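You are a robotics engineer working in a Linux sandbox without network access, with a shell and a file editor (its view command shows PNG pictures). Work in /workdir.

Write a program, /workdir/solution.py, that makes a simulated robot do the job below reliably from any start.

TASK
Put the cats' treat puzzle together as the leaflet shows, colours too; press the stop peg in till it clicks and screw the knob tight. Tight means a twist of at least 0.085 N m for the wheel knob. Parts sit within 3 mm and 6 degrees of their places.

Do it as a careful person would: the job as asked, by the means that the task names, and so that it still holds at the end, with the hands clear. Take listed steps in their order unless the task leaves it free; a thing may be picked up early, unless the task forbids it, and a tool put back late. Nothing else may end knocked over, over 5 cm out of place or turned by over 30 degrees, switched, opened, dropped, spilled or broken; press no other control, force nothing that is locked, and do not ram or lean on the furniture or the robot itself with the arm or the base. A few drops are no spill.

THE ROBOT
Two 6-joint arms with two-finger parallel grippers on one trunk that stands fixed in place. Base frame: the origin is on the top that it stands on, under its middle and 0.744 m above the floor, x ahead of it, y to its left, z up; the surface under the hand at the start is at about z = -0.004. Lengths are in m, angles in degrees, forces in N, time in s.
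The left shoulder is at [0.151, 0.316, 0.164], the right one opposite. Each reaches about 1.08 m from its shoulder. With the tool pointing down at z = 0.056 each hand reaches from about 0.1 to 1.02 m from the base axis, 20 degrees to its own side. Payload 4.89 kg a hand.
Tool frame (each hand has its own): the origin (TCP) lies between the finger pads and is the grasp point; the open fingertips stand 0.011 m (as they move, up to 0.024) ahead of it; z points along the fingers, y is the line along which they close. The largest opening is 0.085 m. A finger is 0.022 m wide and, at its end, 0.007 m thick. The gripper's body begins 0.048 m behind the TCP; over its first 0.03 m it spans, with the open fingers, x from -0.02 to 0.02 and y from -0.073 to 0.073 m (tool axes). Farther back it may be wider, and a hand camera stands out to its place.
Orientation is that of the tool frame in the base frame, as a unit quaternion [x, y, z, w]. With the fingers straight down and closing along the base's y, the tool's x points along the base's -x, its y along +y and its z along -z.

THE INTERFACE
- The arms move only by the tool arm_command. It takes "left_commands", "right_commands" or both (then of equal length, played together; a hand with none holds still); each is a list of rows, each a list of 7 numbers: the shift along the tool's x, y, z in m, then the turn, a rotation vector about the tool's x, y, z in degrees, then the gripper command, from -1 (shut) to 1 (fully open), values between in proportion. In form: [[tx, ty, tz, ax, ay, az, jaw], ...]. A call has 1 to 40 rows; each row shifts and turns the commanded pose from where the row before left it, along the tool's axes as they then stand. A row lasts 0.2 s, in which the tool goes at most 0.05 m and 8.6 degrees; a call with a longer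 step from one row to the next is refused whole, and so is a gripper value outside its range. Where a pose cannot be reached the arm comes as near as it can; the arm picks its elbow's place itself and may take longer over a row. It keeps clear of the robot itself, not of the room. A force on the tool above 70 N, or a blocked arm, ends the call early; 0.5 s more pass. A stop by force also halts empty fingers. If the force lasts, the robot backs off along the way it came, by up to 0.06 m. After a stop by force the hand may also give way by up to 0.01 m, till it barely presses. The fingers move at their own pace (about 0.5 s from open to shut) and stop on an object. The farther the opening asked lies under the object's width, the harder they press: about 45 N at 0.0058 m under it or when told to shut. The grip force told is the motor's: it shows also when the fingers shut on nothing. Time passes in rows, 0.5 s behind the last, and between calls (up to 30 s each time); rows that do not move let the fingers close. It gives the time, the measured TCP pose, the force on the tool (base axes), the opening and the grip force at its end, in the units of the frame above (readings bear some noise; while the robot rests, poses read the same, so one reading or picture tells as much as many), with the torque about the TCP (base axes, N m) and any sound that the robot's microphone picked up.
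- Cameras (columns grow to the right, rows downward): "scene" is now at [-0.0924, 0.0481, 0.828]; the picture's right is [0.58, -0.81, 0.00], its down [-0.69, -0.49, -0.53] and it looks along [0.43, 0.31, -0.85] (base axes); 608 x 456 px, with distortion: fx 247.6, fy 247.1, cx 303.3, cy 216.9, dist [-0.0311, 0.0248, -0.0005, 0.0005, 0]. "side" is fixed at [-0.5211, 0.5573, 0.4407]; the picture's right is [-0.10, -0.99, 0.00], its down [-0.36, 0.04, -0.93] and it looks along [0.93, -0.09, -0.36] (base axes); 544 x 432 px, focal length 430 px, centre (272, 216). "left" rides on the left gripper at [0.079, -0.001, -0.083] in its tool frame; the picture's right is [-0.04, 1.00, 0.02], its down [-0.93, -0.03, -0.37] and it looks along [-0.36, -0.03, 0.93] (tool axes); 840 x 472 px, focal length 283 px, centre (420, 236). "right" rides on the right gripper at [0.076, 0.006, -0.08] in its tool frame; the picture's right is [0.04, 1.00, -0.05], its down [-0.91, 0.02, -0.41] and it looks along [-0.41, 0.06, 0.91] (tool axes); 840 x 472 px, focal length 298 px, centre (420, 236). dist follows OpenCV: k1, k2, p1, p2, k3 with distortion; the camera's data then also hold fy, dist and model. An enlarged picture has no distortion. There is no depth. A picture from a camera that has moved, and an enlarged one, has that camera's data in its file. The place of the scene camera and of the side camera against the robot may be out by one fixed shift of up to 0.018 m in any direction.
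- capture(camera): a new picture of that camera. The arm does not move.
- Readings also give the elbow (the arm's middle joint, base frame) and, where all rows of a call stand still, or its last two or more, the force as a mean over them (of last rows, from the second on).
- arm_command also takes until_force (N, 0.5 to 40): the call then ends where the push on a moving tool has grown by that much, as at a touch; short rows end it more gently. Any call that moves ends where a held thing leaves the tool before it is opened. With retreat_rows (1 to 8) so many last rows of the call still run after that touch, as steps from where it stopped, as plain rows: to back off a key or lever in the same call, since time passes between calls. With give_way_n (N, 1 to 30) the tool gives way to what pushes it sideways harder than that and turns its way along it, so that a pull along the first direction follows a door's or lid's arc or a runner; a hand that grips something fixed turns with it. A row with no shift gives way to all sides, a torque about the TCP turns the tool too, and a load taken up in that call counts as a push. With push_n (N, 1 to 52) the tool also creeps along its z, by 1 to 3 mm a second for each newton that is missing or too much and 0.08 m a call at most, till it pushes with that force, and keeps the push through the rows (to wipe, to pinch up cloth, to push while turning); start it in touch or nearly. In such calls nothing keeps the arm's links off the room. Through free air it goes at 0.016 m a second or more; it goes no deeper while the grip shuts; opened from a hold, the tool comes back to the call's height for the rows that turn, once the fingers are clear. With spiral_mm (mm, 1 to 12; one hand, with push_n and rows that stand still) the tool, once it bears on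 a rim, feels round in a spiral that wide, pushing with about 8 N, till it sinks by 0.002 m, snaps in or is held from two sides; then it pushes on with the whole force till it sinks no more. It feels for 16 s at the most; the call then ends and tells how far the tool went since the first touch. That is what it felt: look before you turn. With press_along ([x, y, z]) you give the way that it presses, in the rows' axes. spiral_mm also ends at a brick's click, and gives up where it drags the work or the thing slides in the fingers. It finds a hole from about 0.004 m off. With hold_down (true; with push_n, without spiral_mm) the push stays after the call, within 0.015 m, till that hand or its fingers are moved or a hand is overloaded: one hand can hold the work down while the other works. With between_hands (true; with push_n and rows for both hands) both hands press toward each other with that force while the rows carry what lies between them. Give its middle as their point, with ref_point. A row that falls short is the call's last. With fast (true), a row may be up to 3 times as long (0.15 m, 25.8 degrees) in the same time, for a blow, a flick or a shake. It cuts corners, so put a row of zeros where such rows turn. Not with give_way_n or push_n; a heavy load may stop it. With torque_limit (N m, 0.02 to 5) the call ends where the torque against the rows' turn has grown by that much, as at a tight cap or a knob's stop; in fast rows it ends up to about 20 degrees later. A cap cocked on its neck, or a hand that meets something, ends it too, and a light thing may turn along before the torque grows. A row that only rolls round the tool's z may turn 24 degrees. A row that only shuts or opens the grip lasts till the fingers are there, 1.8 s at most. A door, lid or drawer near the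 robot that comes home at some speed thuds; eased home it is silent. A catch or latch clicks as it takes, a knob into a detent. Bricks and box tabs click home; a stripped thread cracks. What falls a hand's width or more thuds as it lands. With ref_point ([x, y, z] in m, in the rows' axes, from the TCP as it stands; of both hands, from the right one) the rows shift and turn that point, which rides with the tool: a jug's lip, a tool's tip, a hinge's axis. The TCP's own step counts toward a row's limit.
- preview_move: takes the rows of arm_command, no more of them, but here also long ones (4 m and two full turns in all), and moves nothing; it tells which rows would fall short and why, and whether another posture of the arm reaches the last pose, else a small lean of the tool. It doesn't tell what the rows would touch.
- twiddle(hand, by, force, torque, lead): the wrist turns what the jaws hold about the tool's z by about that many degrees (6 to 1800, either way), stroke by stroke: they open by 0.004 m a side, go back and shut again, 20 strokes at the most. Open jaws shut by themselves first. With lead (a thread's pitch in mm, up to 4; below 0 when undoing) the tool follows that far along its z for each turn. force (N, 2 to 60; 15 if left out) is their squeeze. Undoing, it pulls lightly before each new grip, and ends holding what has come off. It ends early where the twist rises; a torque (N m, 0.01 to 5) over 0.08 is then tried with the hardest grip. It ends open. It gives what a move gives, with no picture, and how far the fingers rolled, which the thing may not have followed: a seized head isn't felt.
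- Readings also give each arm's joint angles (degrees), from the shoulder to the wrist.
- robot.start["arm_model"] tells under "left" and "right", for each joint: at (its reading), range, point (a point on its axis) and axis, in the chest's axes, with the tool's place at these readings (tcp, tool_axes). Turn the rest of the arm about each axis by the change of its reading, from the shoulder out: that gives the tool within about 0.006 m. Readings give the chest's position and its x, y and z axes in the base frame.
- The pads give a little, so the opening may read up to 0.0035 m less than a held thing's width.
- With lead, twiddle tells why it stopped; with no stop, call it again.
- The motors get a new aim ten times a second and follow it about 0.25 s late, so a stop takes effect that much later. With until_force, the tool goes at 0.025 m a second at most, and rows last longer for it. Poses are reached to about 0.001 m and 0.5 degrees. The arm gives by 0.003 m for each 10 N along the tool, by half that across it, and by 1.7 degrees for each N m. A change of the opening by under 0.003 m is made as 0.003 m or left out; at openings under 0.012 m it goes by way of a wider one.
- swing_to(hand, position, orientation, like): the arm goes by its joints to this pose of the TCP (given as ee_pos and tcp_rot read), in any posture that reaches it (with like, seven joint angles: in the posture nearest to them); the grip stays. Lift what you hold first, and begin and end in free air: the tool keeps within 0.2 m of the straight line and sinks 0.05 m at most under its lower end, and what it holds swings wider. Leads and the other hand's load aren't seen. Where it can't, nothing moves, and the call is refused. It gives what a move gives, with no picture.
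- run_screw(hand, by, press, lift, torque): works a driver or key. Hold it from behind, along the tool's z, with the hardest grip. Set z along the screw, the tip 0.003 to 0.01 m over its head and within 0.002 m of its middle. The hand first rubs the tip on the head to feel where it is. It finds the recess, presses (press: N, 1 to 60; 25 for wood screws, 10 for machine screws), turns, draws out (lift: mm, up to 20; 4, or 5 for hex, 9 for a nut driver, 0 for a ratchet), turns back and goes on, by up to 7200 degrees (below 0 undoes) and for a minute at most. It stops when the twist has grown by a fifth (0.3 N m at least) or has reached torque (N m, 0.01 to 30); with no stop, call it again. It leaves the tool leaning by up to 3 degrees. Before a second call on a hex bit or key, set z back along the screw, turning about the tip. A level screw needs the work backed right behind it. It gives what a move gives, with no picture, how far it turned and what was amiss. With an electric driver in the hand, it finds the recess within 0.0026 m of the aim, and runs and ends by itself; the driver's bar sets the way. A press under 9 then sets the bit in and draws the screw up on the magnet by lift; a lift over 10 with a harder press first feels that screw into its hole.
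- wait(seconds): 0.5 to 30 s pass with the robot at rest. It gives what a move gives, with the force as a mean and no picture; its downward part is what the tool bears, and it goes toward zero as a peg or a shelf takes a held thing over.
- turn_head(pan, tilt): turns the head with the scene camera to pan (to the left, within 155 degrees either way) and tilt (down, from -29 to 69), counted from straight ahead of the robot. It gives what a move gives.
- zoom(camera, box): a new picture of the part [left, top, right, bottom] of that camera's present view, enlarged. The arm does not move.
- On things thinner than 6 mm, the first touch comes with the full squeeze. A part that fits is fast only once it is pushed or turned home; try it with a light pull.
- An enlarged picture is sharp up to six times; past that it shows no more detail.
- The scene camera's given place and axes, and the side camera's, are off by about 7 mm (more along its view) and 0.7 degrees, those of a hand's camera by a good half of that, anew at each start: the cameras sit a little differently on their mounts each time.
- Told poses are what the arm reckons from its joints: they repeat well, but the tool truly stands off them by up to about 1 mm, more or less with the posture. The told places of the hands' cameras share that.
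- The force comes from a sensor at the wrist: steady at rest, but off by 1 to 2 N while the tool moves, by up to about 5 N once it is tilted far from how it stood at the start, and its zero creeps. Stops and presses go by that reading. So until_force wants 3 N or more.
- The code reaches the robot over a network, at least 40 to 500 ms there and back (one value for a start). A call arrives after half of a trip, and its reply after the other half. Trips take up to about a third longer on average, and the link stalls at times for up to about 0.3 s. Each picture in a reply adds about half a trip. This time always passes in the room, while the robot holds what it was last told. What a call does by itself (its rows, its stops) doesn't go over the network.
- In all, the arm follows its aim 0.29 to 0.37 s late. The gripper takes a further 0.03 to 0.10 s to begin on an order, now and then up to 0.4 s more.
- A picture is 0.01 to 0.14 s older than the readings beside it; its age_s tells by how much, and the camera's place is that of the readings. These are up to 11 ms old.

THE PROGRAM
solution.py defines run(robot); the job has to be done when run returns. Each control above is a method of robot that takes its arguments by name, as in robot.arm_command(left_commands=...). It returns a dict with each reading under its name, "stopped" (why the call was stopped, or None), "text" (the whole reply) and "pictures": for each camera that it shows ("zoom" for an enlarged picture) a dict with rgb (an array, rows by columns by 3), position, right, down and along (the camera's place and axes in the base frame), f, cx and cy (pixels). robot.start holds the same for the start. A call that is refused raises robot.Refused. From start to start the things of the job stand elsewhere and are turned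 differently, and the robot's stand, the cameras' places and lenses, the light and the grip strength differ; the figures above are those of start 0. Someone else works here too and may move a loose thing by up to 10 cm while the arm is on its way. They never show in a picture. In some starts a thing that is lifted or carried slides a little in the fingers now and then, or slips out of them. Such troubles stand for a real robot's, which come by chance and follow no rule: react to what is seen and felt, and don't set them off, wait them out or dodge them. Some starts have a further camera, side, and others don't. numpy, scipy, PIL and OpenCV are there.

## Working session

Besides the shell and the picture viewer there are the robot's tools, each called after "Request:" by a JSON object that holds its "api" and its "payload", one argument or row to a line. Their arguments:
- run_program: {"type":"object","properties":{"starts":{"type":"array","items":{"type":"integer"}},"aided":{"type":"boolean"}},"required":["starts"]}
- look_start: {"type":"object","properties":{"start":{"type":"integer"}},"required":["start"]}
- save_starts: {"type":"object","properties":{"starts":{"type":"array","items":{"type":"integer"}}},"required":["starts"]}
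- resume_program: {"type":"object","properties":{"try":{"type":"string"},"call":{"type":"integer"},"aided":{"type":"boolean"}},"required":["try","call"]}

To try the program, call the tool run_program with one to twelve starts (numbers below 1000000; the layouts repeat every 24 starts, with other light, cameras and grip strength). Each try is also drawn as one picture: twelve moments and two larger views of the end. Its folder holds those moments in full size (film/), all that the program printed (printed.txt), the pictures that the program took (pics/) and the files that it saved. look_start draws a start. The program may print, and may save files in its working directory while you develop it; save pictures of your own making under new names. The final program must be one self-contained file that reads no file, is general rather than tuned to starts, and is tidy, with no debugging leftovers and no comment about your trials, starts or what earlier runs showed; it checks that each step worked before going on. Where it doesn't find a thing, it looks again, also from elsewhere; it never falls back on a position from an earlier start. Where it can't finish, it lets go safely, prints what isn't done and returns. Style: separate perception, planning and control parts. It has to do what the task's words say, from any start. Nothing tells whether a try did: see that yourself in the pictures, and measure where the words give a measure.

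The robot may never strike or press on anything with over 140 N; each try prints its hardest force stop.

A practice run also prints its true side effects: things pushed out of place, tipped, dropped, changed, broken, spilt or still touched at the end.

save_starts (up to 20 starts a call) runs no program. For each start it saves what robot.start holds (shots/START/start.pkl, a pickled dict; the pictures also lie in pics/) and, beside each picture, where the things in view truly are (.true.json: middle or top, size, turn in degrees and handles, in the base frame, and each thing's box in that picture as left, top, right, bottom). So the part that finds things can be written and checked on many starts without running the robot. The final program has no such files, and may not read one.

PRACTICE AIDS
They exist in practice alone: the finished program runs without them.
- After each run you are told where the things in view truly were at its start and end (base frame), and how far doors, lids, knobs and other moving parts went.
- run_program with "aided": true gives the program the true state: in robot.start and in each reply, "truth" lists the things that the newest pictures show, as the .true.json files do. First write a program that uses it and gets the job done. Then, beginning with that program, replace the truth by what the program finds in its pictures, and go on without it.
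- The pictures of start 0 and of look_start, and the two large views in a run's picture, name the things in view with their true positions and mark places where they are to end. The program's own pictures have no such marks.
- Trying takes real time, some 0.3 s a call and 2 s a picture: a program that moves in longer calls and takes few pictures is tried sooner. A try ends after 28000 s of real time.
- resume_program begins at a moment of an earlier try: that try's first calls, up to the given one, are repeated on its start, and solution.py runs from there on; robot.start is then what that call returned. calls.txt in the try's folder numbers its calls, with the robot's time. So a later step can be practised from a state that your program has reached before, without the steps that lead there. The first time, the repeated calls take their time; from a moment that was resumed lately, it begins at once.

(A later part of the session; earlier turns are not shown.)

```bash
cd /workdir && cat src/23_leaflet.py src/24_parts.py src/40_kin.py
```

```text
# ======================================================================================
# Perception: the leaflet and the table
# ======================================================================================

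LEAFLET_PAPER = np.float32([[4 - " .:*#".index(mark) for mark in row] for row in LEAFLET_PRINT])


def leaflet_face(frame):
    return frame @ pose(axes=turn(X, LEAFLET_LEAN))


def leaflet_solid(scene):
    top = turn(X, LEAFLET_LEAN)[:, 1] * LEAFLET_HEIGHT
    corners = [corner + side * X / 2 for corner in (0 * Y, Y * LEAFLET_DEPTH, top) for side in (-1, 1)]
    return apply(scene.leaflet, np.array(corners) * scene.leaflet_width)


def correlation(a, b):
    a, b = a - a.mean(), b - b.mean()
    return (a * b).sum() / np.sqrt((a * a).sum() * (b * b).sum() + 1e-9)


def leaflet_guesses(views, middle):
    """Rows of x, y, yaw and width for likely places of the leaflet about a point on the table."""
    pace, widths, yaws = 0.014, (27, 29, 31, 33, 35), np.arange(0.0, 360.0, 5.0)
    ticks = np.arange(-60, 61) * pace
    strips = (ticks[10:-10, None, None, None] * Y + ticks[:, None] * X
              + (np.arange(-1, 25)[:, None, None] + 0.5) * pace * turn(X, LEAFLET_LEAN)[:, 1])
    prints = [np.tanh((blur_within(whiteness(view.image), view.clear, 2.5)
                       - blur_within(whiteness(view.image), view.clear, 12)) / 0.2) * view.clear for view in views]
    stencils = []
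    for width in widths:
        paper = np.pad(cv2.resize(LEAFLET_PAPER[::-1], (width, round(width * 0.72))), ((1, 0), (1, 1)))
        stencils.append((paper - blur(paper, 2.0)) / paper.size)
    scores = np.zeros((len(yaws), len(widths), len(strips), len(ticks)), np.float32)
    for k, yaw in enumerate(yaws):
        frame = upright(middle, yaw)
        facing = (apply(inverse(frame), views[0].position) - strips[:, 0, 0]) @ turn(X, LEAFLET_LEAN)[:, 2] > 0.15
        points = apply(frame, strips[facing])
        seen = np.clip(sum(sample(image, view.project(points)) for view, image in zip(views, prints)), -1, 1)
        for n, stencil in enumerate(stencils):
            match = cv2.filter2D(seen.reshape(-1, len(ticks)), -1, stencil, anchor=(stencil.shape[1] // 2, 0))
            scores[k, n, facing] = match[::seen.shape[1]]
    return [np.r_[apply(upright(middle, yaws[k]), (ticks[x], ticks[10 + y], 0))[:2], yaws[k], widths[n] * pace]
            for k, n, y, x in peaks_of(scores, 5, 5)]


def find_leaflet(views, middle):
    """The leaflet's pose and width from views that look down about a point on the table, or None."""
    rows, columns = np.indices(LEAFLET_PAPER.shape).reshape(2, -1)
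    spots = np.c_[columns - 15.5, len(LEAFLET_PAPER) - 0.5 - rows, 0 * rows] / 32
    images = [blur_within(whiteness(view.image), view.clear, 2.0) for view in views]

    def unlike(values):
        points = apply(leaflet_face(upright([*values[:2], middle[2]], values[2])), spots * values[3])
        total = count = 0
        for view, image in zip(views, images):
            pixels = view.project(points)
            shown = view.shows(pixels)
            if shown.sum() > 50:
                total += shown.sum() * correlation(sample(image, pixels)[shown], LEAFLET_PAPER.ravel()[shown])
                count += shown.sum()
        return -total / max(count, len(spots) / 2)
    simplex = np.vstack([np.zeros(4), np.diag([0.008, 0.008, 3.0, 0.015])])
    best = min((minimize(unlike, guess, method="Nelder-Mead", options={"initial_simplex": guess + simplex, "maxfev": 120})
                for guess in leaflet_guesses(views, middle)), key=lambda result: result.fun)
    find_leaflet.score = -best.fun  # DEV
    return (upright([*best.x[:2], middle[2]], best.x[2]), best.x[3]) if best.fun < -0.55 else None


def leaflet_plan(scene):
    """The pose and scale of the board as it is drawn from above on the leaflet."""
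    width = scene.leaflet_width
    return leaflet_face(scene.leaflet) @ pose(np.multiply(PLAN_MIDDLE, width)), PLAN_LENGTH * width / BOARD_SIZE[0]


def read_colours(view, scene):
    """The colours of the sliders and those of the domes, in the order of their places; or None."""
    frame, scale = leaflet_plan(scene)
    plan = view.as_plan(frame, 240 * scale, 2 * scale)
    edges = projected(plan, frame, scale, BOARD_TOP)
    shifts = np.array(list(itertools.product(range(-20, 21), repeat=2)))
    fits = -(sample(plan.slopes("print", lambda rgb: -whiteness(rgb), 2.0), edges.pixels + shifts[:, None])
             * edges.normals).sum((1, 2)) / len(BOARD_TOP)

    def colour_at(place):
        pixels = plan.project(apply(frame, np.vstack([ring(r, 0, place) for r in (4, 8, 11)]) * scale))
        pixels = pixels + shifts[fits.argmax()]
        return hue_of(sample(plan.image, pixels)) if plan.shows(pixels).all() else None
    sliders, domes = [colour_at(stop) for stop in SLIDER_STOPS], [colour_at(well) for well in WELLS]
    legible = (fits.max() > 0.4 and set(sliders) == set(domes) == {"red", "yellow", "blue"}
               and colour_at((STUD[0] - 27, STUD[1])) == "green")
    return (sliders, domes) if legible else None


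def find_table_edges(views, scene):
    """The sides of the dark table top that the views show, as (point, inward normal)."""
    level, pace = pose([*scene.board[:2, 3], scene.table]), 0.005
    solids = [leaflet_solid(scene), apply(scene.board, BOARD_SLAB * scene.scale)]
    plans = [view.hiding(solids, 8).as_plan(level, 0.9, pace) for view in views]
    slopes = sum(plan.slopes("brightness", brightness, 1.7) for plan in plans)
    slopes = slopes / np.maximum(sum(plan.clear for plan in plans), 1)[..., None]
    rows, columns = np.nonzero(np.linalg.norm(slopes, axis=-1) > 0.55)
    places = (np.c_[columns, rows] - plans[0].centre) * [1, -1]
    standing = (np.vstack([solids[0][:2], solids[1]]) - level[:3, 3])[:, :2] / pace
    lengths, distances = np.zeros(360), np.zeros(360)
    for angle in range(360):
        outward = turn(Z, angle)[:2, 0]
        rising = (unit(slopes[rows, columns]) * [1, -1]) @ outward > 0.93
        rising &= places @ outward > (standing @ outward).max() + 8
        votes = np.convolve(np.histogram(places[rising] @ outward, np.arange(20, 181))[0], np.ones(5) / 5, "same")
        lengths[angle], distances[angle] = votes.max() * pace, (20.5 + votes.argmax()) * pace
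    first = lengths.reshape(4, 90).sum(0).argmax()
    return [(level[:3, 3] + turn(Z, angle)[:, 0] * distances[angle], -turn(Z, angle)[:, 0])
            for angle in range(first, 360, 90) if lengths[angle] > 0.12]


# ======================================================================================
# Perception: the loose parts
# ======================================================================================

ON_A_FLAT = np.array([5, 5, 0.3, 0.05, 0.05, 8])


def likeness(colour):
    """A measure that is higher on a part of this colour than on the table or the board."""
    if colour == "black":
        return darkness
    if colour == "steel":
        return whiteness
    return lambda rgb: chroma(rgb) @ np.float32(HUES[colour])


def outline(view, part, scale):
    """The edges along which a part stands out against what is behind it, hidden ones included."""
    hulls = []
    for solid in part.pieces[part.shape.bare:]:
        pixels = view.project(apply(part.frame, solid * scale))
        order = cv2.convexHull(np.float32(pixels), returnPoints=False)[:, 0]
        order = np.r_[order, order[0]]
        hulls.append((solid[order], pixels[order], unit(np.diff(pixels[order], axis=0))[:, ::-1] * [1, -1]))
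    spacing = part.shape.radius * scale / view.pixel_size(part.position) / 14
    rows = []
    for points, pixels, normals in hulls:
        along = np.r_[0, np.cumsum(np.linalg.norm(np.diff(pixels, axis=0), axis=1))]
        marks = np.arange(spacing / 2, along[-1], spacing)
        row = np.c_[np.stack([np.interp(marks, along, column) for column in np.c_[points, pixels].T], 1),
                    normals[np.searchsorted(along, marks) - 1]]
        for _, corners, outward in hulls:
            row = row[(row[:, 3:5] @ outward.T - (corners[1:] * outward).sum(1)).max(1) > -0.02 * spacing]
        rows.append(np.delete(row, [3, 4], axis=1))
    if part.shape.hole:
        rows.append(hole_outline(view, part, scale))
    rows = np.vstack(rows)
    return Edges(view, rows[:, :3], view.project(apply(part.frame, rows[:, :3] * scale)), rows[:, 3:])


def hole_outline(view, part, scale):
    """Rows of point and normal along the opening that a view has through a part's hole."""
    centre, radius, low, high = part.shape.hole
    eye = apply(inverse(part.frame), view.position) / scale
    rows = []
    for near, far in ((high, low), (low, high)):
        edge = round_edge(centre, radius, near, 32)
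        through = eye + (edge[:, :3] - eye) * (far - eye[2]) / (near - eye[2])
        edges = projected(view, part.frame, scale, edge[np.linalg.norm(through[:, :2] - centre, axis=1) < radius])
        rows.append(np.c_[edges.points, -edges.normals])
    return np.vstack(rows)


def match_outline(view, guesses, scale, radius):
    """Of several guesses at one part, each shifted by up to radius, the one that fits the picture best."""
    centre = guesses[0].middle(scale)
    step = max(0.0008, radius / 16, view.pixel_size(centre) * 0.7)
    sigma = max(0.8, 0.8 * step / view.pixel_size(centre))
    slopes = view.slopes(guesses[0].colour, likeness(guesses[0].colour), sigma)
    ticks = np.arange(-int(radius / step), int(radius / step) + 1) * step
    shifts = np.array([(x, y, 0) for x in ticks for y in ticks if np.hypot(x, y) <= radius])
    offsets = view.project(centre + shifts) - view.project(centre)
    results = []
    for guess in guesses:
        edges = outline(view, guess, scale)
        met = sample(slopes, edges.pixels + offsets[:, None])
        scores = -(met * edges.normals).sum((1, 2)) / np.maximum(met.any(-1).sum(1), 0.6 * len(edges))
        results.append(replace(guess, frame=shifted(guess.frame, shifts[scores.argmax()]), score=scores.max()))
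    return max(results, key=lambda part: part.score)


def fit_part(view, part, scale, spread, pivot=None, reaches=(0.002, 0.001, 0.0007)):
    """The part moved onto its edges in a view, scored by the share of them that is there.

    spread tells by how many mm and degrees it may be off along and about the axes of pivot.
    """
    pivot = pose(part.middle(scale)) if pivot is None else pivot
    rest, change = inverse(pivot) @ part.frame, np.zeros(6)
    pixel = view.pixel_size(part.middle(scale))
    for reach in reaches:
        edges = outline(view, part, scale)
        shown = edges.only(view.shows(edges.pixels))
        found = shown.snapped(likeness(part.colour), max(1.5, reach / pixel))

        def errors(change, found=found, width=max(0.4, reach / pixel / 5)):
            misses = found.misfit(pivot @ small_pose(change * spread) @ rest, scale)
            return np.r_[0.5 * softened(misses, width), change]
        change = least_squares(errors, change, max_nfev=20).x
        part = replace(part, frame=pivot @ small_pose(change * spread) @ rest)
    agreeing = np.abs(found.misfit(part.frame, scale)) < max(0.7, 0.0005 / pixel)
    return replace(part, score=agreeing.sum() / max(len(shown), 0.4 * len(edges)))


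def turned_guesses(part, scale, period, step=10.0):
    """The part, turned about the vertical through its middle in even steps."""
    middle = part.middle(scale)
    return [replace(part, frame=upright(middle, yaw) @ shifted(part.frame, -middle))
            for yaw in np.arange(0, max(period, step), step)]


def colours_on(view, part, scale):
    """The colours that a view shows on a part, and those just round it."""
    solids = part.solids(scale)[part.shape.bare:]
    margin = max(1, int(0.0015 / view.pixel_size(part.position)))
    around = view.cover(solids, 3 * margin) & ~view.cover(solids, margin)
    return view.image[view.cover(solids) & view.clear], view.image[around & view.clear]


def has_its_colour(view, part, scale):
    inside, around = colours_on(view, part, scale)
    if min(len(inside), len(around)) < 12:
        return False
    measure = likeness(part.colour)
    contrast = np.percentile(measure(inside), 75) - np.median(measure(around))
    has_its_colour.last = (np.median(chroma(inside), axis=0), contrast)  # DEV
    if part.colour in HUES:
        return hue_of(inside) == part.colour and contrast > 0.2
    return hue_of(inside) is None and contrast > 0.1


def unobstructed(view, part, scene):
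    """The view with all that stands between the camera and a part counted as unseen."""
    scale, middle = scene.scale, part.middle(scene.scale)
    solids = placed_solids([BOARD_SLAB] + BOARD_FITTINGS[:2], scene.board, scale) + [leaflet_solid(scene)]
    for other in scene.parts:
        if 0.008 < np.linalg.norm(other.middle(scale) - middle) < 0.13:
            solids += placed_solids(other.shape.solids, other.frame, scale)
    points = np.vstack(part.solids(scale))[::5] + Z * MM
    rays = points + unit(view.position - points) * np.arange(0.002, 0.1, 0.003)[:, None, None]

    def blocks(solid):
        inside = rays[((rays > solid.min(0)) & (rays < solid.max(0))).all(-1)]
        faces = ConvexHull(solid).equations
        return (inside @ faces[:, :3].T + faces[:, 3] < 0).all(1).any()
    return view.hiding([solid for solid in solids if blocks(solid)])


def identify(view, guesses, scale, radius):
    """The part that an enlarged view shows, from lists of guesses (one list for each shape); or None."""
    found = [fit_part(view, match_outline(view, ones, scale, radius), scale, ON_A_FLAT) for ones in guesses]
    best = max(found, key=lambda part: part.score)
    identify.last = best  # DEV
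    return best if best.score > 0.6 and has_its_colour(view, best, scale) else None


def is_bare(view, place):
    """Whether a view shows nothing but the table's top about a place."""
    pixels = view.project(place + np.vstack([ring(radius, 0) for radius in np.arange(0.004, 0.05, 0.004)]))
    colours = sample(blur(view.image, 1.5), pixels)[view.shows(pixels)]
    return (len(colours) > 0.5 * len(pixels) and np.percentile(np.abs(chroma(colours)), 99) < 0.3
            and np.ptp(np.percentile(brightness(colours), (2, 98))) < 0.8)


def spot_parts(view, scene, kinds):
    """Likely places in a wide view for upright parts of the given (shape, colour) kinds, the likeliest first."""
    scale, level = scene.scale, scene.table + 0.012
    view = view.hiding([leaflet_solid(scene)] + [solid for part in scene.parts for solid in part.solids(scale)])
    plan = view.as_plan(pose([*view.position[:2], level]), min(0.7, 1.6 * (view.position[2] - level)), 0.003)
    places = plan.on_level(np.dstack(np.indices(plan.size)[::-1]), level)
    board = sample(np.float32(view.cover([apply(scene.board, BOARD_SLAB * scale)], 2)), view.project(places)) > 0
    grounds = [(plan.clear & ~board & (scene.from_edge(places) > 0.01), scene.table)]
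    spots = []
    for colour, (ground, height) in itertools.product(dict.fromkeys(colour for _, colour in kinds), grounds):
        values = likeness(colour)(plan.image)
        if colour == "steel":
            values = cv2.morphologyEx(np.where(ground, values, values.min()), cv2.MORPH_CLOSE, disc(8))
        size = 2.0 if colour == "black" else 5.0
        response = (blur_within(values, ground, size) - blur_within(values, ground, 3 * size)) * ground
        for row, column in peaks_of(response, 13, 8, 0.06):
            ray = view.project(places[row, column])
            guesses = []
            for shape in (shape for shape in SHAPES[colour] if (shape, colour) in kinds):
                middle = view.on_level(ray, height + 0.4 * shape.height * scale)
                part = Part(shape, colour, upright([*middle[:2], height]))
                guesses.append(match_outline(view, turned_guesses(part, scale, shape.period, 15), scale, 0.016))
            best = max(guesses, key=lambda part: part.score)
            if best.score > 0.4 and has_its_colour(view, best, scale):
                spots.append(best)
    return sorted(spots, key=lambda part: -part.score)


# ======================================================================================
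# Planning: the arms and the room
# ======================================================================================

def chain(a, b, count):
    """Evenly spaced points from a to b, for each of several postures."""
    return a[:, None] + (b - a)[:, None] * np.linspace(0, 1, count)[None, :, None]


class Kinematics:
    """Closed-form model of one arm, elbow up and wrist as it stands at the start."""

    def __init__(self, model, chest):
        points = np.array(model["point"]) + chest
        self.base = points[0]
        self.side = np.sign(model["axis"][0][2])
        self.limits = np.delete(model["range"], 2, axis=0)
        across = np.array(model["axis"][1])
        self.shoulder_offset = (points[1] - points[0]) @ across
        self.forearm_offset = (points[4] - points[0]) @ across
        self.wrist_offset = (points[5] - points[0]) @ across
        self.upper = np.linalg.norm(np.cross(points[3] - points[1], across))
        self.fore = np.linalg.norm(np.cross(points[4] - points[3], across))
        self.wrist = abs((points[6] - points[5]) @ model["axis"][5])
        self.hand = abs((np.array(model["tcp"]) + chest - points[5]) @ model["axis"][6])

    @staticmethod
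    def _plane(azimuth):
        zero = np.zeros_like(azimuth)
        return (np.stack([np.cos(azimuth), np.sin(azimuth), zero], -1),
                np.stack([-np.sin(azimuth), np.cos(azimuth), zero], -1))

    def solve(self, poses):
        """Joint angles (degrees) for each tool pose; NaN where there are none."""
        poses = np.reshape(poses, (-1, 4, 4))
        tool_x, tool_z = poses[:, :3, 0], poses[:, :3, 2]
        centre = poses[:, :3, 3] - self.hand * tool_z - self.base
        with np.errstate(invalid="ignore"):
            azimuth = np.arctan2(centre[:, 1], centre[:, 0]) - np.arcsin(
                self.wrist_offset / np.hypot(centre[:, 0], centre[:, 1]))
            out, across = self._plane(azimuth)
            link = unit(np.cross(tool_z, across))
            joint = centre - self.wrist * link
            far, high = (joint * out).sum(1), joint[:, 2]
            elbow = np.arccos((far ** 2 + high ** 2 - self.upper ** 2 - self.fore ** 2)
                              / (2 * self.upper * self.fore))
            shoulder = np.arctan2(far, high) - np.arctan2(
                self.fore * np.sin(elbow), self.upper + self.fore * np.cos(elbow))
            pitch = np.arctan2(-link[:, 2], (link * out).sum(1))
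            swing = np.pi / 2 - self.side * np.arcsin((tool_z * across).sum(1))
            roll = np.arctan2((np.cross(-link, tool_x) * tool_z).sum(1), -(link * tool_x).sum(1))
        angles = np.degrees(np.stack([self.side * azimuth, shoulder, elbow, shoulder + elbow - pitch,
                                      swing, self.side * roll], 1))
        angles[:, 0] = wrap(angles[:, 0])
        return angles

    def slack(self, angles):
        """Degrees left to the nearest joint limit or singular posture."""
        low, high = self.limits.T.copy()
        low[2], low[4], high[4] = 14.0, 20.0, 160.0
        return np.nan_to_num(np.minimum(angles - low, high - angles).min(1), nan=-180.0)

    def skeleton(self, angles):
        """Corner points of the arm from the base to the wrist centre, and the tool poses."""
        q = np.radians(np.reshape(angles, (-1, 6))).T[:, :, None]
        out, across = self._plane(self.side * q[0, :, 0])
        base = np.broadcast_to(self.base, out.shape)
        shoulder = base + self.shoulder_offset * across
        elbow = shoulder + self.upper * (np.sin(q[1]) * out + np.cos(q[1]) * Z)
        inner = elbow + (self.forearm_offset - self.shoulder_offset) * across
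        first = inner + self.fore * (np.sin(q[1] + q[2]) * out + np.cos(q[1] + q[2]) * Z)
        second = first + (self.wrist_offset - self.forearm_offset) * across
        pitch, swing, roll = q[1] + q[2] - q[3], self.side * (np.pi / 2 - q[4]), self.side * q[5]
        link = np.cos(pitch) * out - np.sin(pitch) * Z
        centre = second + self.wrist * link
        tool_z = np.cos(swing) * np.cross(across, link) + np.sin(swing) * across
        tool_x = -np.cos(roll) * link - np.sin(roll) * np.cross(tool_z, link)
        tools = np.tile(np.eye(4), (len(out), 1, 1))
        tools[:, :3] = np.stack([tool_x, np.cross(tool_z, tool_x), tool_z, centre + self.hand * tool_z], -1)
        return (base, shoulder, elbow, inner, first, second, centre), tools
```

```bash
cd /workdir && cat src/41_space.py src/44_plan.py
```

```text
def fingertip(opening):
    """How far the fingertips stand ahead of the TCP; they swing forward as the jaws shut."""
    return np.sqrt(0.0575 ** 2 - (opening / 2 - 0.0057) ** 2) - 0.033


def hand_spheres(opening):
    """Rows of x, y, z, radius in the tool frame that cover the gripper and its camera."""
    tip, half = fingertip(opening), opening / 2
    finger = [(x, half + 0.004, tip - back, 0.0045) for x in (-0.007, 0.007) for back in (0.0045, 0.013, 0.022)]
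    finger += [(0, half + 0.008, tip - 0.036, 0.013), (0, half + 0.019, tip - 0.050, 0.016),
               (0, half / 2 + 0.033, -0.050, 0.020), (0, 0.050, -0.075, 0.022)]
    body = [(0, 0, -0.085, 0.040), (0, 0, -0.120, 0.044), (-0.052, 0, -0.110, 0.024),
            (0.060, 0, -0.112, 0.014), (0.087, 0, -0.096, 0.026)]
    return np.array(finger + [(x, -y, z, r) for x, y, z, r in finger] + body)


def box(frame, half, margin=0.0):
    """Signed distance to a box, as a function of points; likewise the three below."""
    into = inverse(frame)

    def distance(points):
        over = np.abs(apply(into, points)) - half
        return np.linalg.norm(np.maximum(over, 0), axis=-1) + np.minimum(over.max(-1), 0) - margin
    return distance


def drum(frame, radius, half_height, margin=0.0):
    into = inverse(frame)

    def distance(points):
        local = apply(into, points)
        wide, high = np.hypot(local[..., 0], local[..., 1]) - radius, np.abs(local[..., 2]) - half_height
        return np.hypot(np.maximum(wide, 0), np.maximum(high, 0)) + np.minimum(np.maximum(wide, high), 0) - margin
    return distance


def rod(a, b, radius):
    a, along = np.array(a, float), np.subtract(b, a)

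    def distance(points):
        share = np.clip((points - a) @ along / (along @ along), 0, 1)
        return np.linalg.norm(points - a - share[..., None] * along, axis=-1) - radius
    return distance


def convex(normals, points_on_faces, margin=0.0):
    normals = np.array(normals, float)
    offsets = (normals * points_on_faces).sum(1)
    return lambda points: (points @ normals.T - offsets).max(-1) - margin


MAST = [((0, 0, 0), (0, 0, 0.022), 0.056), ((-0.095, -0.012, 0.085), (0.068, -0.012, 0.085), 0.017),
        ((-0.095, 0.012, 0.085), (0.068, 0.012, 0.085), 0.017), ((0, 0, 0.09), (-0.11, 0, 0.75), 0.022)]
HEAD = ((-0.13, 0, 0.74), (-0.13, 0, 0.86), 0.10)
LINK_RADII = (0.066, 0.050, 0.064, 0.042, 0.048, 0.048)


class Body:
    """The room that one arm takes up."""

    def __init__(self, kinematics):
        self.kinematics = kinematics
        self.column = (kinematics.base * [1, 1, 0], kinematics.base, 0.074)
        self.plate = (pose(kinematics.base * [1, 1, 0]), np.array([0.095, 0.095, 0.008]))

    def rods(self, angles):
        """The links of one posture as (end, end, radius)."""
        joints, tools = self.kinematics.skeleton(angles)
        palm, left, right, camera = apply(tools[0], [(0, 0, -0.09), (0, 0.04, -0.03), (0, -0.04, -0.03),
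                                                     (0.085, 0, -0.095)])
        joints = [joint[0] for joint in joints] + [palm]
        return [self.column, *zip(joints, joints[1:], LINK_RADII + (0.044,)), (left, right, 0.055),
                (palm, camera, 0.03)]

    def spheres(self, angles, extra):
        """Centres and radii for the upper links, and the same for the wrist with the spheres of extra."""
        (base, shoulder, elbow, inner, first, second, centre), tools = self.kinematics.skeleton(angles)
        flange = tools[:, :3, 3] - 0.155 * tools[:, :3, 2]
        upper = [(chain(base, shoulder, 3)[:, 1:], 0), (chain(shoulder, elbow, 8)[:, 1:-1], 1),
                 (chain(elbow, inner, 3), 2), (chain(inner, first, 9)[:, 1:-1], 3)]
        wrist = [(chain(first, second, 4), 4), (chain(second, centre, 3)[:, 1:], 5),
                 (chain(centre, flange, 3)[:, 1:], 3)]
        carried = np.einsum("nij,mj->nmi", tools[:, :3, :3], extra[:, :3]) + tools[:, None, :3, 3]

        def gather(links):
            return (np.hstack([points for points, _ in links]),
                    np.concatenate([np.full(points.shape[1], LINK_RADII[k]) for points, k in links]))
        return gather(upper), gather(wrist), (carried, extra[:, 3])


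class Space:
    """Tells how much room one arm has at tool poses, over and above the safety margins."""

    def __init__(self, scene, body, other, other_angles=None, without=None):
        self.body, self.kinematics, self.table = body, body.kinematics, scene.table
        others = [other.column] if other_angles is None else other.rods(other_angles)
        self.tall = [rod(a, b, r + 0.012) for a, b, r in MAST + [HEAD] + others]
        self.tall += [convex([normal], [point], 0.015) for point, normal in scene.walls]
        self.low = [convex([Z], [Z * scene.table], -0.003), rod(*body.column[:2], body.column[2] + 0.012),
                    box(*body.plate, 0.002), box(*other.plate, 0.002)]
        if scene.leaflet is not None:
            self.tall.append(self._leaflet(scene))
        if scene.board is not None:
            self.low += self._board(scene)
        for part in scene.parts:
            if part is not without:
                self.low += self._part(part, scene.scale)

    @staticmethod
    def _leaflet(scene):
        face = turn(X, LEAFLET_LEAN)
        normals = np.array([face[:, 2], X, -X, Y, Z]) @ scene.leaflet[:3, :3].T
        points = np.array([0 * X, X / 2, -X / 2, Y * LEAFLET_DEPTH, face[:, 1] * LEAFLET_HEIGHT])
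        return convex(normals, apply(scene.leaflet, points * scene.leaflet_width), 0.012)

    @staticmethod
    def _board(scene):
        s = scene.scale
        rails = np.array([np.ptp(RAIL_ENDS) / 2, RAIL_OUTER, RAIL_HEIGHT])
        return [box(scene.on_board((0, 0), -BOARD_SIZE[2] / 2), BOARD_SIZE * s / 2),
                box(scene.on_board((np.mean(RAIL_ENDS), TRACK_Y)), rails * s),
                drum(scene.on_board(STUD), 5 * s, STUD_HEIGHT * s)]

    @staticmethod
    def _part(part, scale):
        pieces = []
        for solid in part.shape.solids:
            low, high = solid.min(0) * scale, solid.max(0) * scale
            frame, half = part.frame @ pose((low + high) / 2), (high - low) / 2
            margin = 0.0 if part.fitted else 0.003
            is_round = abs(half[0] - half[1]) < MM
            pieces.append(drum(frame, half[0], half[2], margin) if is_round else box(frame, half, margin))
        return pieces

    def gaps(self, poses, opening, load=None):
        """Clearance in m at each pose, from each tall thing, each low thing and the arm itself; -1 out of reach."""
        angles = self.kinematics.solve(poses)
        fine = self.kinematics.slack(angles) > 2.0
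        gaps = np.full((len(angles), len(self.tall) + len(self.low) + 1), -1.0)
        if fine.any():
            extra = hand_spheres(opening) if load is None else np.vstack([hand_spheres(opening), load])
            upper, wrist, hand = self.body.spheres(angles[fine], extra)
            outer = np.hstack([wrist[0], hand[0]]), np.r_[wrist[1] + 0.012, hand[1]]
            whole = np.hstack([upper[0], outer[0]]), np.r_[upper[1] + 0.012, outer[1]]
            own = np.linalg.norm(outer[0][:, :, None] - upper[0][:, None, :7], axis=-1)
            gaps[fine] = np.stack([(distance(whole[0]) - whole[1]).min(1) for distance in self.tall]
                                  + [(distance(outer[0]) - outer[1]).min(1) for distance in self.low]
                                  + [(own - outer[1][:, None] - upper[1][:7]).min((1, 2)) - 0.008], 1)
        return gaps

    def room(self, poses, opening):
        return self.gaps(poses, opening).min(1)

    def swing(self, a, b):
        """Poses along the way that turns each joint evenly from pose a to pose b."""
        start, end = self.kinematics.solve([a, b])
        if np.isnan(start + end).any():
            return [b]
        dense = self.kinematics.skeleton(np.linspace(start, end, 400))[1]
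        steps = np.maximum(np.linalg.norm(np.diff(dense[:, :3, 3], axis=0), axis=1) / 0.020,
                           np.degrees(np.linalg.norm(np.diff(dense[:, :3, :3], axis=0), axis=(1, 2))) / 5.0)
        covered = np.cumsum(steps)
        marks = np.linspace(0, covered[-1], int(covered[-1]) + 2)[1:-1]
        return list(dense[np.searchsorted(covered, marks) + 1]) + [b]

    def tucked(self, azimuth, height, reach=0.36, roll=0.0):
        """Pose with the hand pointing down, drawn in near the arm's base."""
        kin = self.kinematics
        position = kin.base * [1, 1, 0] + turn(Z, azimuth) @ [reach, kin.wrist_offset, height]
        return pose(position, downward(azimuth - kin.side * roll))

    def _stops_near(self, end):
        """Poses by which the hand may leave or come to an end of its way."""
        angles = self.kinematics.solve(end)[0]
        back = unit(end[:3, 2] * [-1, -1, 0]) if end[2, 2] > -0.99 else end[:3, 0]
        exits = [end, shifted(end, back * 0.07), shifted(end, back * 0.14), end @ pose(-0.1 * Z)]
        levels = self.table + np.array([0.08, 0.12, 0.17, 0.25, 0.34, 0.44])
        raised = [shifted(p, Z * (level - p[2, 3])) for p in exits[:3] for level in levels if level > p[2, 3] + 0.01]
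        drawn_in = [self.tucked(self.kinematics.side * angles[0], level, reach, angles[5])
                    for level in levels[1:] for reach in (0.22, 0.3, 0.4, 0.55)]
        return exits[1:] + raised + drawn_in

    def routes(self, start, goal, opening, load=None):
        """Yields free ways from start to goal, the shortest first."""
        ends = self.gaps([start, goal], opening, load)
        if ends[1, 0] < -0.5:
            return
        ends[ends < -0.5] = 0.0

        def free(poses):
            away = np.linalg.norm(np.array(poses)[:, None, :3, 3] - [start[:3, 3], goal[:3, 3]], axis=-1)
            needed = np.minimum(0.016, (ends - 0.002 + 0.04 * away[..., None]).min(1))
            needed = np.minimum(needed, 0.003 + 0.15 * away.min(1, keepdims=True))
            return (self.gaps(poses, opening, load) >= needed).all(1)
        stops = np.array(self._stops_near(start) + self._stops_near(goal))
        stops = np.array([start, goal, *stops[free(stops)]])
        angles = self.kinematics.solve(stops)
        length = (np.linalg.norm(stops[:, None, :3, 3] - stops[:, :3, 3], axis=-1) + 0.02
                  + np.linalg.norm(angles[:, None] - angles, axis=-1) * 0.001)
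        legs = {}
        for _ in range(1500):
            cost, after = dijkstra(length, indices=1, return_predecessors=True)
            if np.isinf(cost[0]):
                return
            order = [0]
            while order[-1] != 1:
                order.append(after[order[-1]])
            pairs = list(zip(order, order[1:]))
            for a, b in pairs:
                if (a, b) not in legs:
                    legs[a, b] = self.swing(stops[a], stops[b])
                    if not free(legs[a, b]).all():
                        break
            else:
                yield [p for pair in pairs for p in legs[pair][1::2] + legs[pair][-1:] * 2]
                a, b = max(pairs, key=lambda pair: length[pair])
            length[a, b] = length[b, a] = 0


def downward(yaw, tilt=0.0):
    """Tool axes with the fingers down; a positive tilt lifts the camera's side."""
    return turn(Z, yaw) @ np.diag([-1.0, 1.0, -1.0]) @ turn(Y, tilt)


# ======================================================================================
# Planning: steps and grips
# ======================================================================================

WIDE_OPEN = 0.085
STAND_OFF = pose(-0.07 * Z)      # from a grip back to where the hand looks at the part
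LIFT = 0.008                     # how far a part is lifted straight off the table
HOVER = 0.014                    # how far over its mouth a part is lined up
SPINS = np.arange(0.0, 360.0, 15.0)
TILTS = (0, 15, -15, 30, -30, 45, -45, 60)
PLAY = (0.016, 0.008)            # how much wider than a part the jaws stand to take it, and to let it go


@dataclass(eq=False)
class Step:
    """One part and its place on the board; heights are those of its foot over the board, in mm."""
    shape: Shape
    colour: str
    place: tuple
    height: float    # once it is home
    mouth: float     # where it first meets what takes it
    part: Part = None
    done: bool = False

    @property
    def name(self):
        return f"{self.colour} {self.shape.name}"

    def seat(self, scene):
        return scene.on_board(self.place, self.height)

    def landing(self, scene):
        """Where the hand sets the part down."""
        if self.shape is SLIDER:
            return scene.on_board(TRACK_ENTRY)
        return scene.on_board(self.place, -PEG_DEPTH / 2) if self.shape is PEG else self.seat(scene)


def assembly_steps(slider_colours, dome_colours):
    """The steps in the leaflet's order."""
    rim = CUP.height - WELL_DEPTH
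    return ([Step(SLIDER, colour, stop, 0.0, 0.0) for colour, stop in zip(slider_colours, SLIDER_STOPS)]
            + [Step(PEG, "black", PEG_HOLE, -PEG_DEPTH, 0.0)]
            + [Step(CUP, "steel", well, -WELL_DEPTH, 0.0) for well in WELLS]
            + [Step(DOME, colour, well, rim - DOME_DEPTH, rim) for colour, well in zip(dome_colours, WELLS)]
            + [Step(WHEEL, "green", STUD, 0.0, STUD_HEIGHT), Step(KNOB, "black", STUD, AXLE_HEIGHT, STUD_HEIGHT)])


def grip_on(shape, scale, spin, tilt):
    """The tool's pose in the frame of a part that it grips across its axis."""
    axes, slant = downward(spin, tilt), np.sin(np.radians(tilt))
    aside = 0.008 * np.clip(slant / 0.7, -1, 1)
    tips = Z * (shape.grip_low * scale + (0.011 - abs(aside)) * abs(slant)) + axes[:, 0] * aside
    return pose(tips - axes[:, 2] * fingertip(shape.grip_width * scale), axes)


def load_spheres(part_in_tool, shape, scale):
    """Rows of x, y, z, radius in the tool frame that outline a held part."""
    points = np.vstack([ring(shape.radius - 4, 4, count=10), ring(shape.radius / 2.5, 4, count=4),
                        ring(shape.grip_width / 2 - 4, shape.height - 4, count=6)])
    return np.c_[apply(part_in_tool, points * scale), np.full(len(points), 4 * scale)]


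def merit(space, tools, opening):
    """How well the arm can work at each tool pose; negative where it cannot."""
    tools = np.array(tools)
    on_the_way = np.vstack([tools, tools @ pose(-0.03 * Z), tools @ STAND_OFF, pose(Z * LIFT) @ tools])
    room = space.room(on_the_way, opening).reshape(4, -1).min(0)
    angles = np.nan_to_num(space.kinematics.solve(tools))
    ease = np.clip(space.kinematics.slack(angles), 0, 25) / 25 + (180 - np.abs(angles[:, 5])) / 900
    wide = np.clip(space.gaps(tools, opening)[:, :len(space.tall)].min(1), 0, 0.05) / 0.05
    return np.where(room > 0, np.minimum(room, 0.005) / 0.005 + ease + wide, -100.0)


@dataclass
class Transfer:
    """How a part is taken, and how it is turned when it is set down."""
    grip: np.ndarray
    yaw: float
    tilt: float


def transfers(space, scale, part, landing, keyed=True, tilts=TILTS):
    """Yields the grips with which an arm can take a part and set it down on landing, the most upright first."""
    width = part.shape.grip_width * scale
    period = part.shape.period if keyed and part.shape.period else SPINS[1]
    yaws = SPINS[None] - SPINS[:, None]
    for tilt in tilts:
        grips = np.array([grip_on(part.shape, scale, spin, tilt) for spin in SPINS])
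        taking = merit(space, part.frame @ grips, width + PLAY[0])
        if taking.max() > 0:
            both = taking[:, None] + merit(space, landing @ grips, width + PLAY[1]) - 100 * (yaws % period != 0)
            for k in np.argsort(-both.max(1))[:3]:
                if both[k].max() > 0:
                    yield Transfer(grips[k], yaws[k, both[k].argmax()], tilt)


def plan_push(space, scale, slider, seat):
    """The most upright grip that cages a slider's knob from the front and the back all along its way."""
    way = np.array([slider] + straight(slider, seat, 0.03))
    for tilt in TILTS:
        grips = [grip_on(SLIDER, scale, spin, tilt) for spin in (90, 270)]
        merits = [merit(space, way @ grip, SLIDER.grip_width * scale + PLAY[1]).min() for grip in grips]
        if max(merits) > 0:
            return grips[np.argmax(merits)]
    return None


def plan_press(space, point):
    """The most upright tool pose that puts the shut fingertips on a point, or None."""
    for tilt in (0, 8, -8, 16, -16, 25, -25):
        corner = np.array([-0.009 * np.sign(tilt), 0, fingertip(0.0)])
        tools = [pose(point, downward(spin, tilt)) @ pose(-corner) for spin in SPINS]
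        merits = merit(space, tools, 0.0)
        if merits.max() > 0:
            return tools[merits.argmax()]
    return None


def spare_places(scene, part, near):
    """Places on the table with room for a part and for the fingers round it, the nearest first."""
    ticks = np.arange(-0.42, 0.43, 0.035)
    places = np.array([(x, y, 0) for x in ticks for y in ticks]) + scene.on_board((0, 0), -BOARD_SIZE[2])[:3, 3]
    spare = box(scene.board, BOARD_SIZE * [0.5, 0.5, 2] * scene.scale)(places)
    spare = np.minimum(spare, scene.from_edge(places) - 0.04)
    for other in scene.parts:
        if other is not part:
            spare = np.minimum(spare, np.linalg.norm(places - other.position, axis=1) - other.shape.radius * MM)
    places = places[spare > part.shape.radius * MM + 0.025]
    return places[np.argsort(np.linalg.norm(places - near, axis=1))]


def calibration_poses(space, scene):
    """Groups of tool poses from which to see the board; in the first one, only the wrist's roll differs."""
    kinematics, middle = space.kinematics, scene.board[:3, 3]
    outward = unit((middle - kinematics.base) * [1, 1, 0])
    for out, high in itertools.product((0, 0.04, 0.08, -0.04, 0.12, -0.1, -0.18, -0.26, -0.34), (0.15, 0.2, 0.28)):
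        angles = np.repeat(kinematics.solve(pose(middle + outward * out + Z * high, downward(0))), 4, axis=0)
        angles[:, 5] = 135, 45, -45, -135
        rolls = kinematics.skeleton(np.nan_to_num(angles))[1]
        if space.room(rolls, WIDE_OPEN).min() > 0.02:
            axes = [downward(yaw_of(scene.board) + spin, tilt) for spin, tilt in ((0, 35), (90, 0), (180, 35))]
            singles = [pose(middle + outward * out - a[:, 2] * (high - 0.03), a) for a in axes]
            return [list(rolls)] + [[tool] for tool, room in zip(singles, space.room(singles, WIDE_OPEN))
                                    if room > 0.02]
    raise Setback("the board cannot be seen from near enough")


def reading_poses(space, scene):
    """Tool poses from which to read the leaflet's plan."""
    middle = leaflet_plan(scene)[0][:3, 3]
    tools = [pose(middle, downward(yaw_of(scene.leaflet) + spin, tilt)) @ pose(-Z * distance)
             for distance in (0.25, 0.35) for spin, tilt in ((90, -15), (90, 0), (50, -25), (130, -25), (-90, 30))]
    return [tool for tool, room in zip(tools, space.room(tools, WIDE_OPEN)) if room > 0.015]


def lookouts(space):
    """Tool poses from which to look over the table."""
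    tools = [space.tucked(azimuth, height, reach, roll) for azimuth in range(-120, 121, 20)
             for height, reach in ((0.28, 0.22), (0.18, 0.32), (0.28, 0.42), (0.18, 0.52), (0.25, 0.66))
             for roll in (-150, -75, 0, 75, 150)]
    return [tool for tool, room in zip(tools, space.room(tools, WIDE_OPEN)) if room > 0.025]
```

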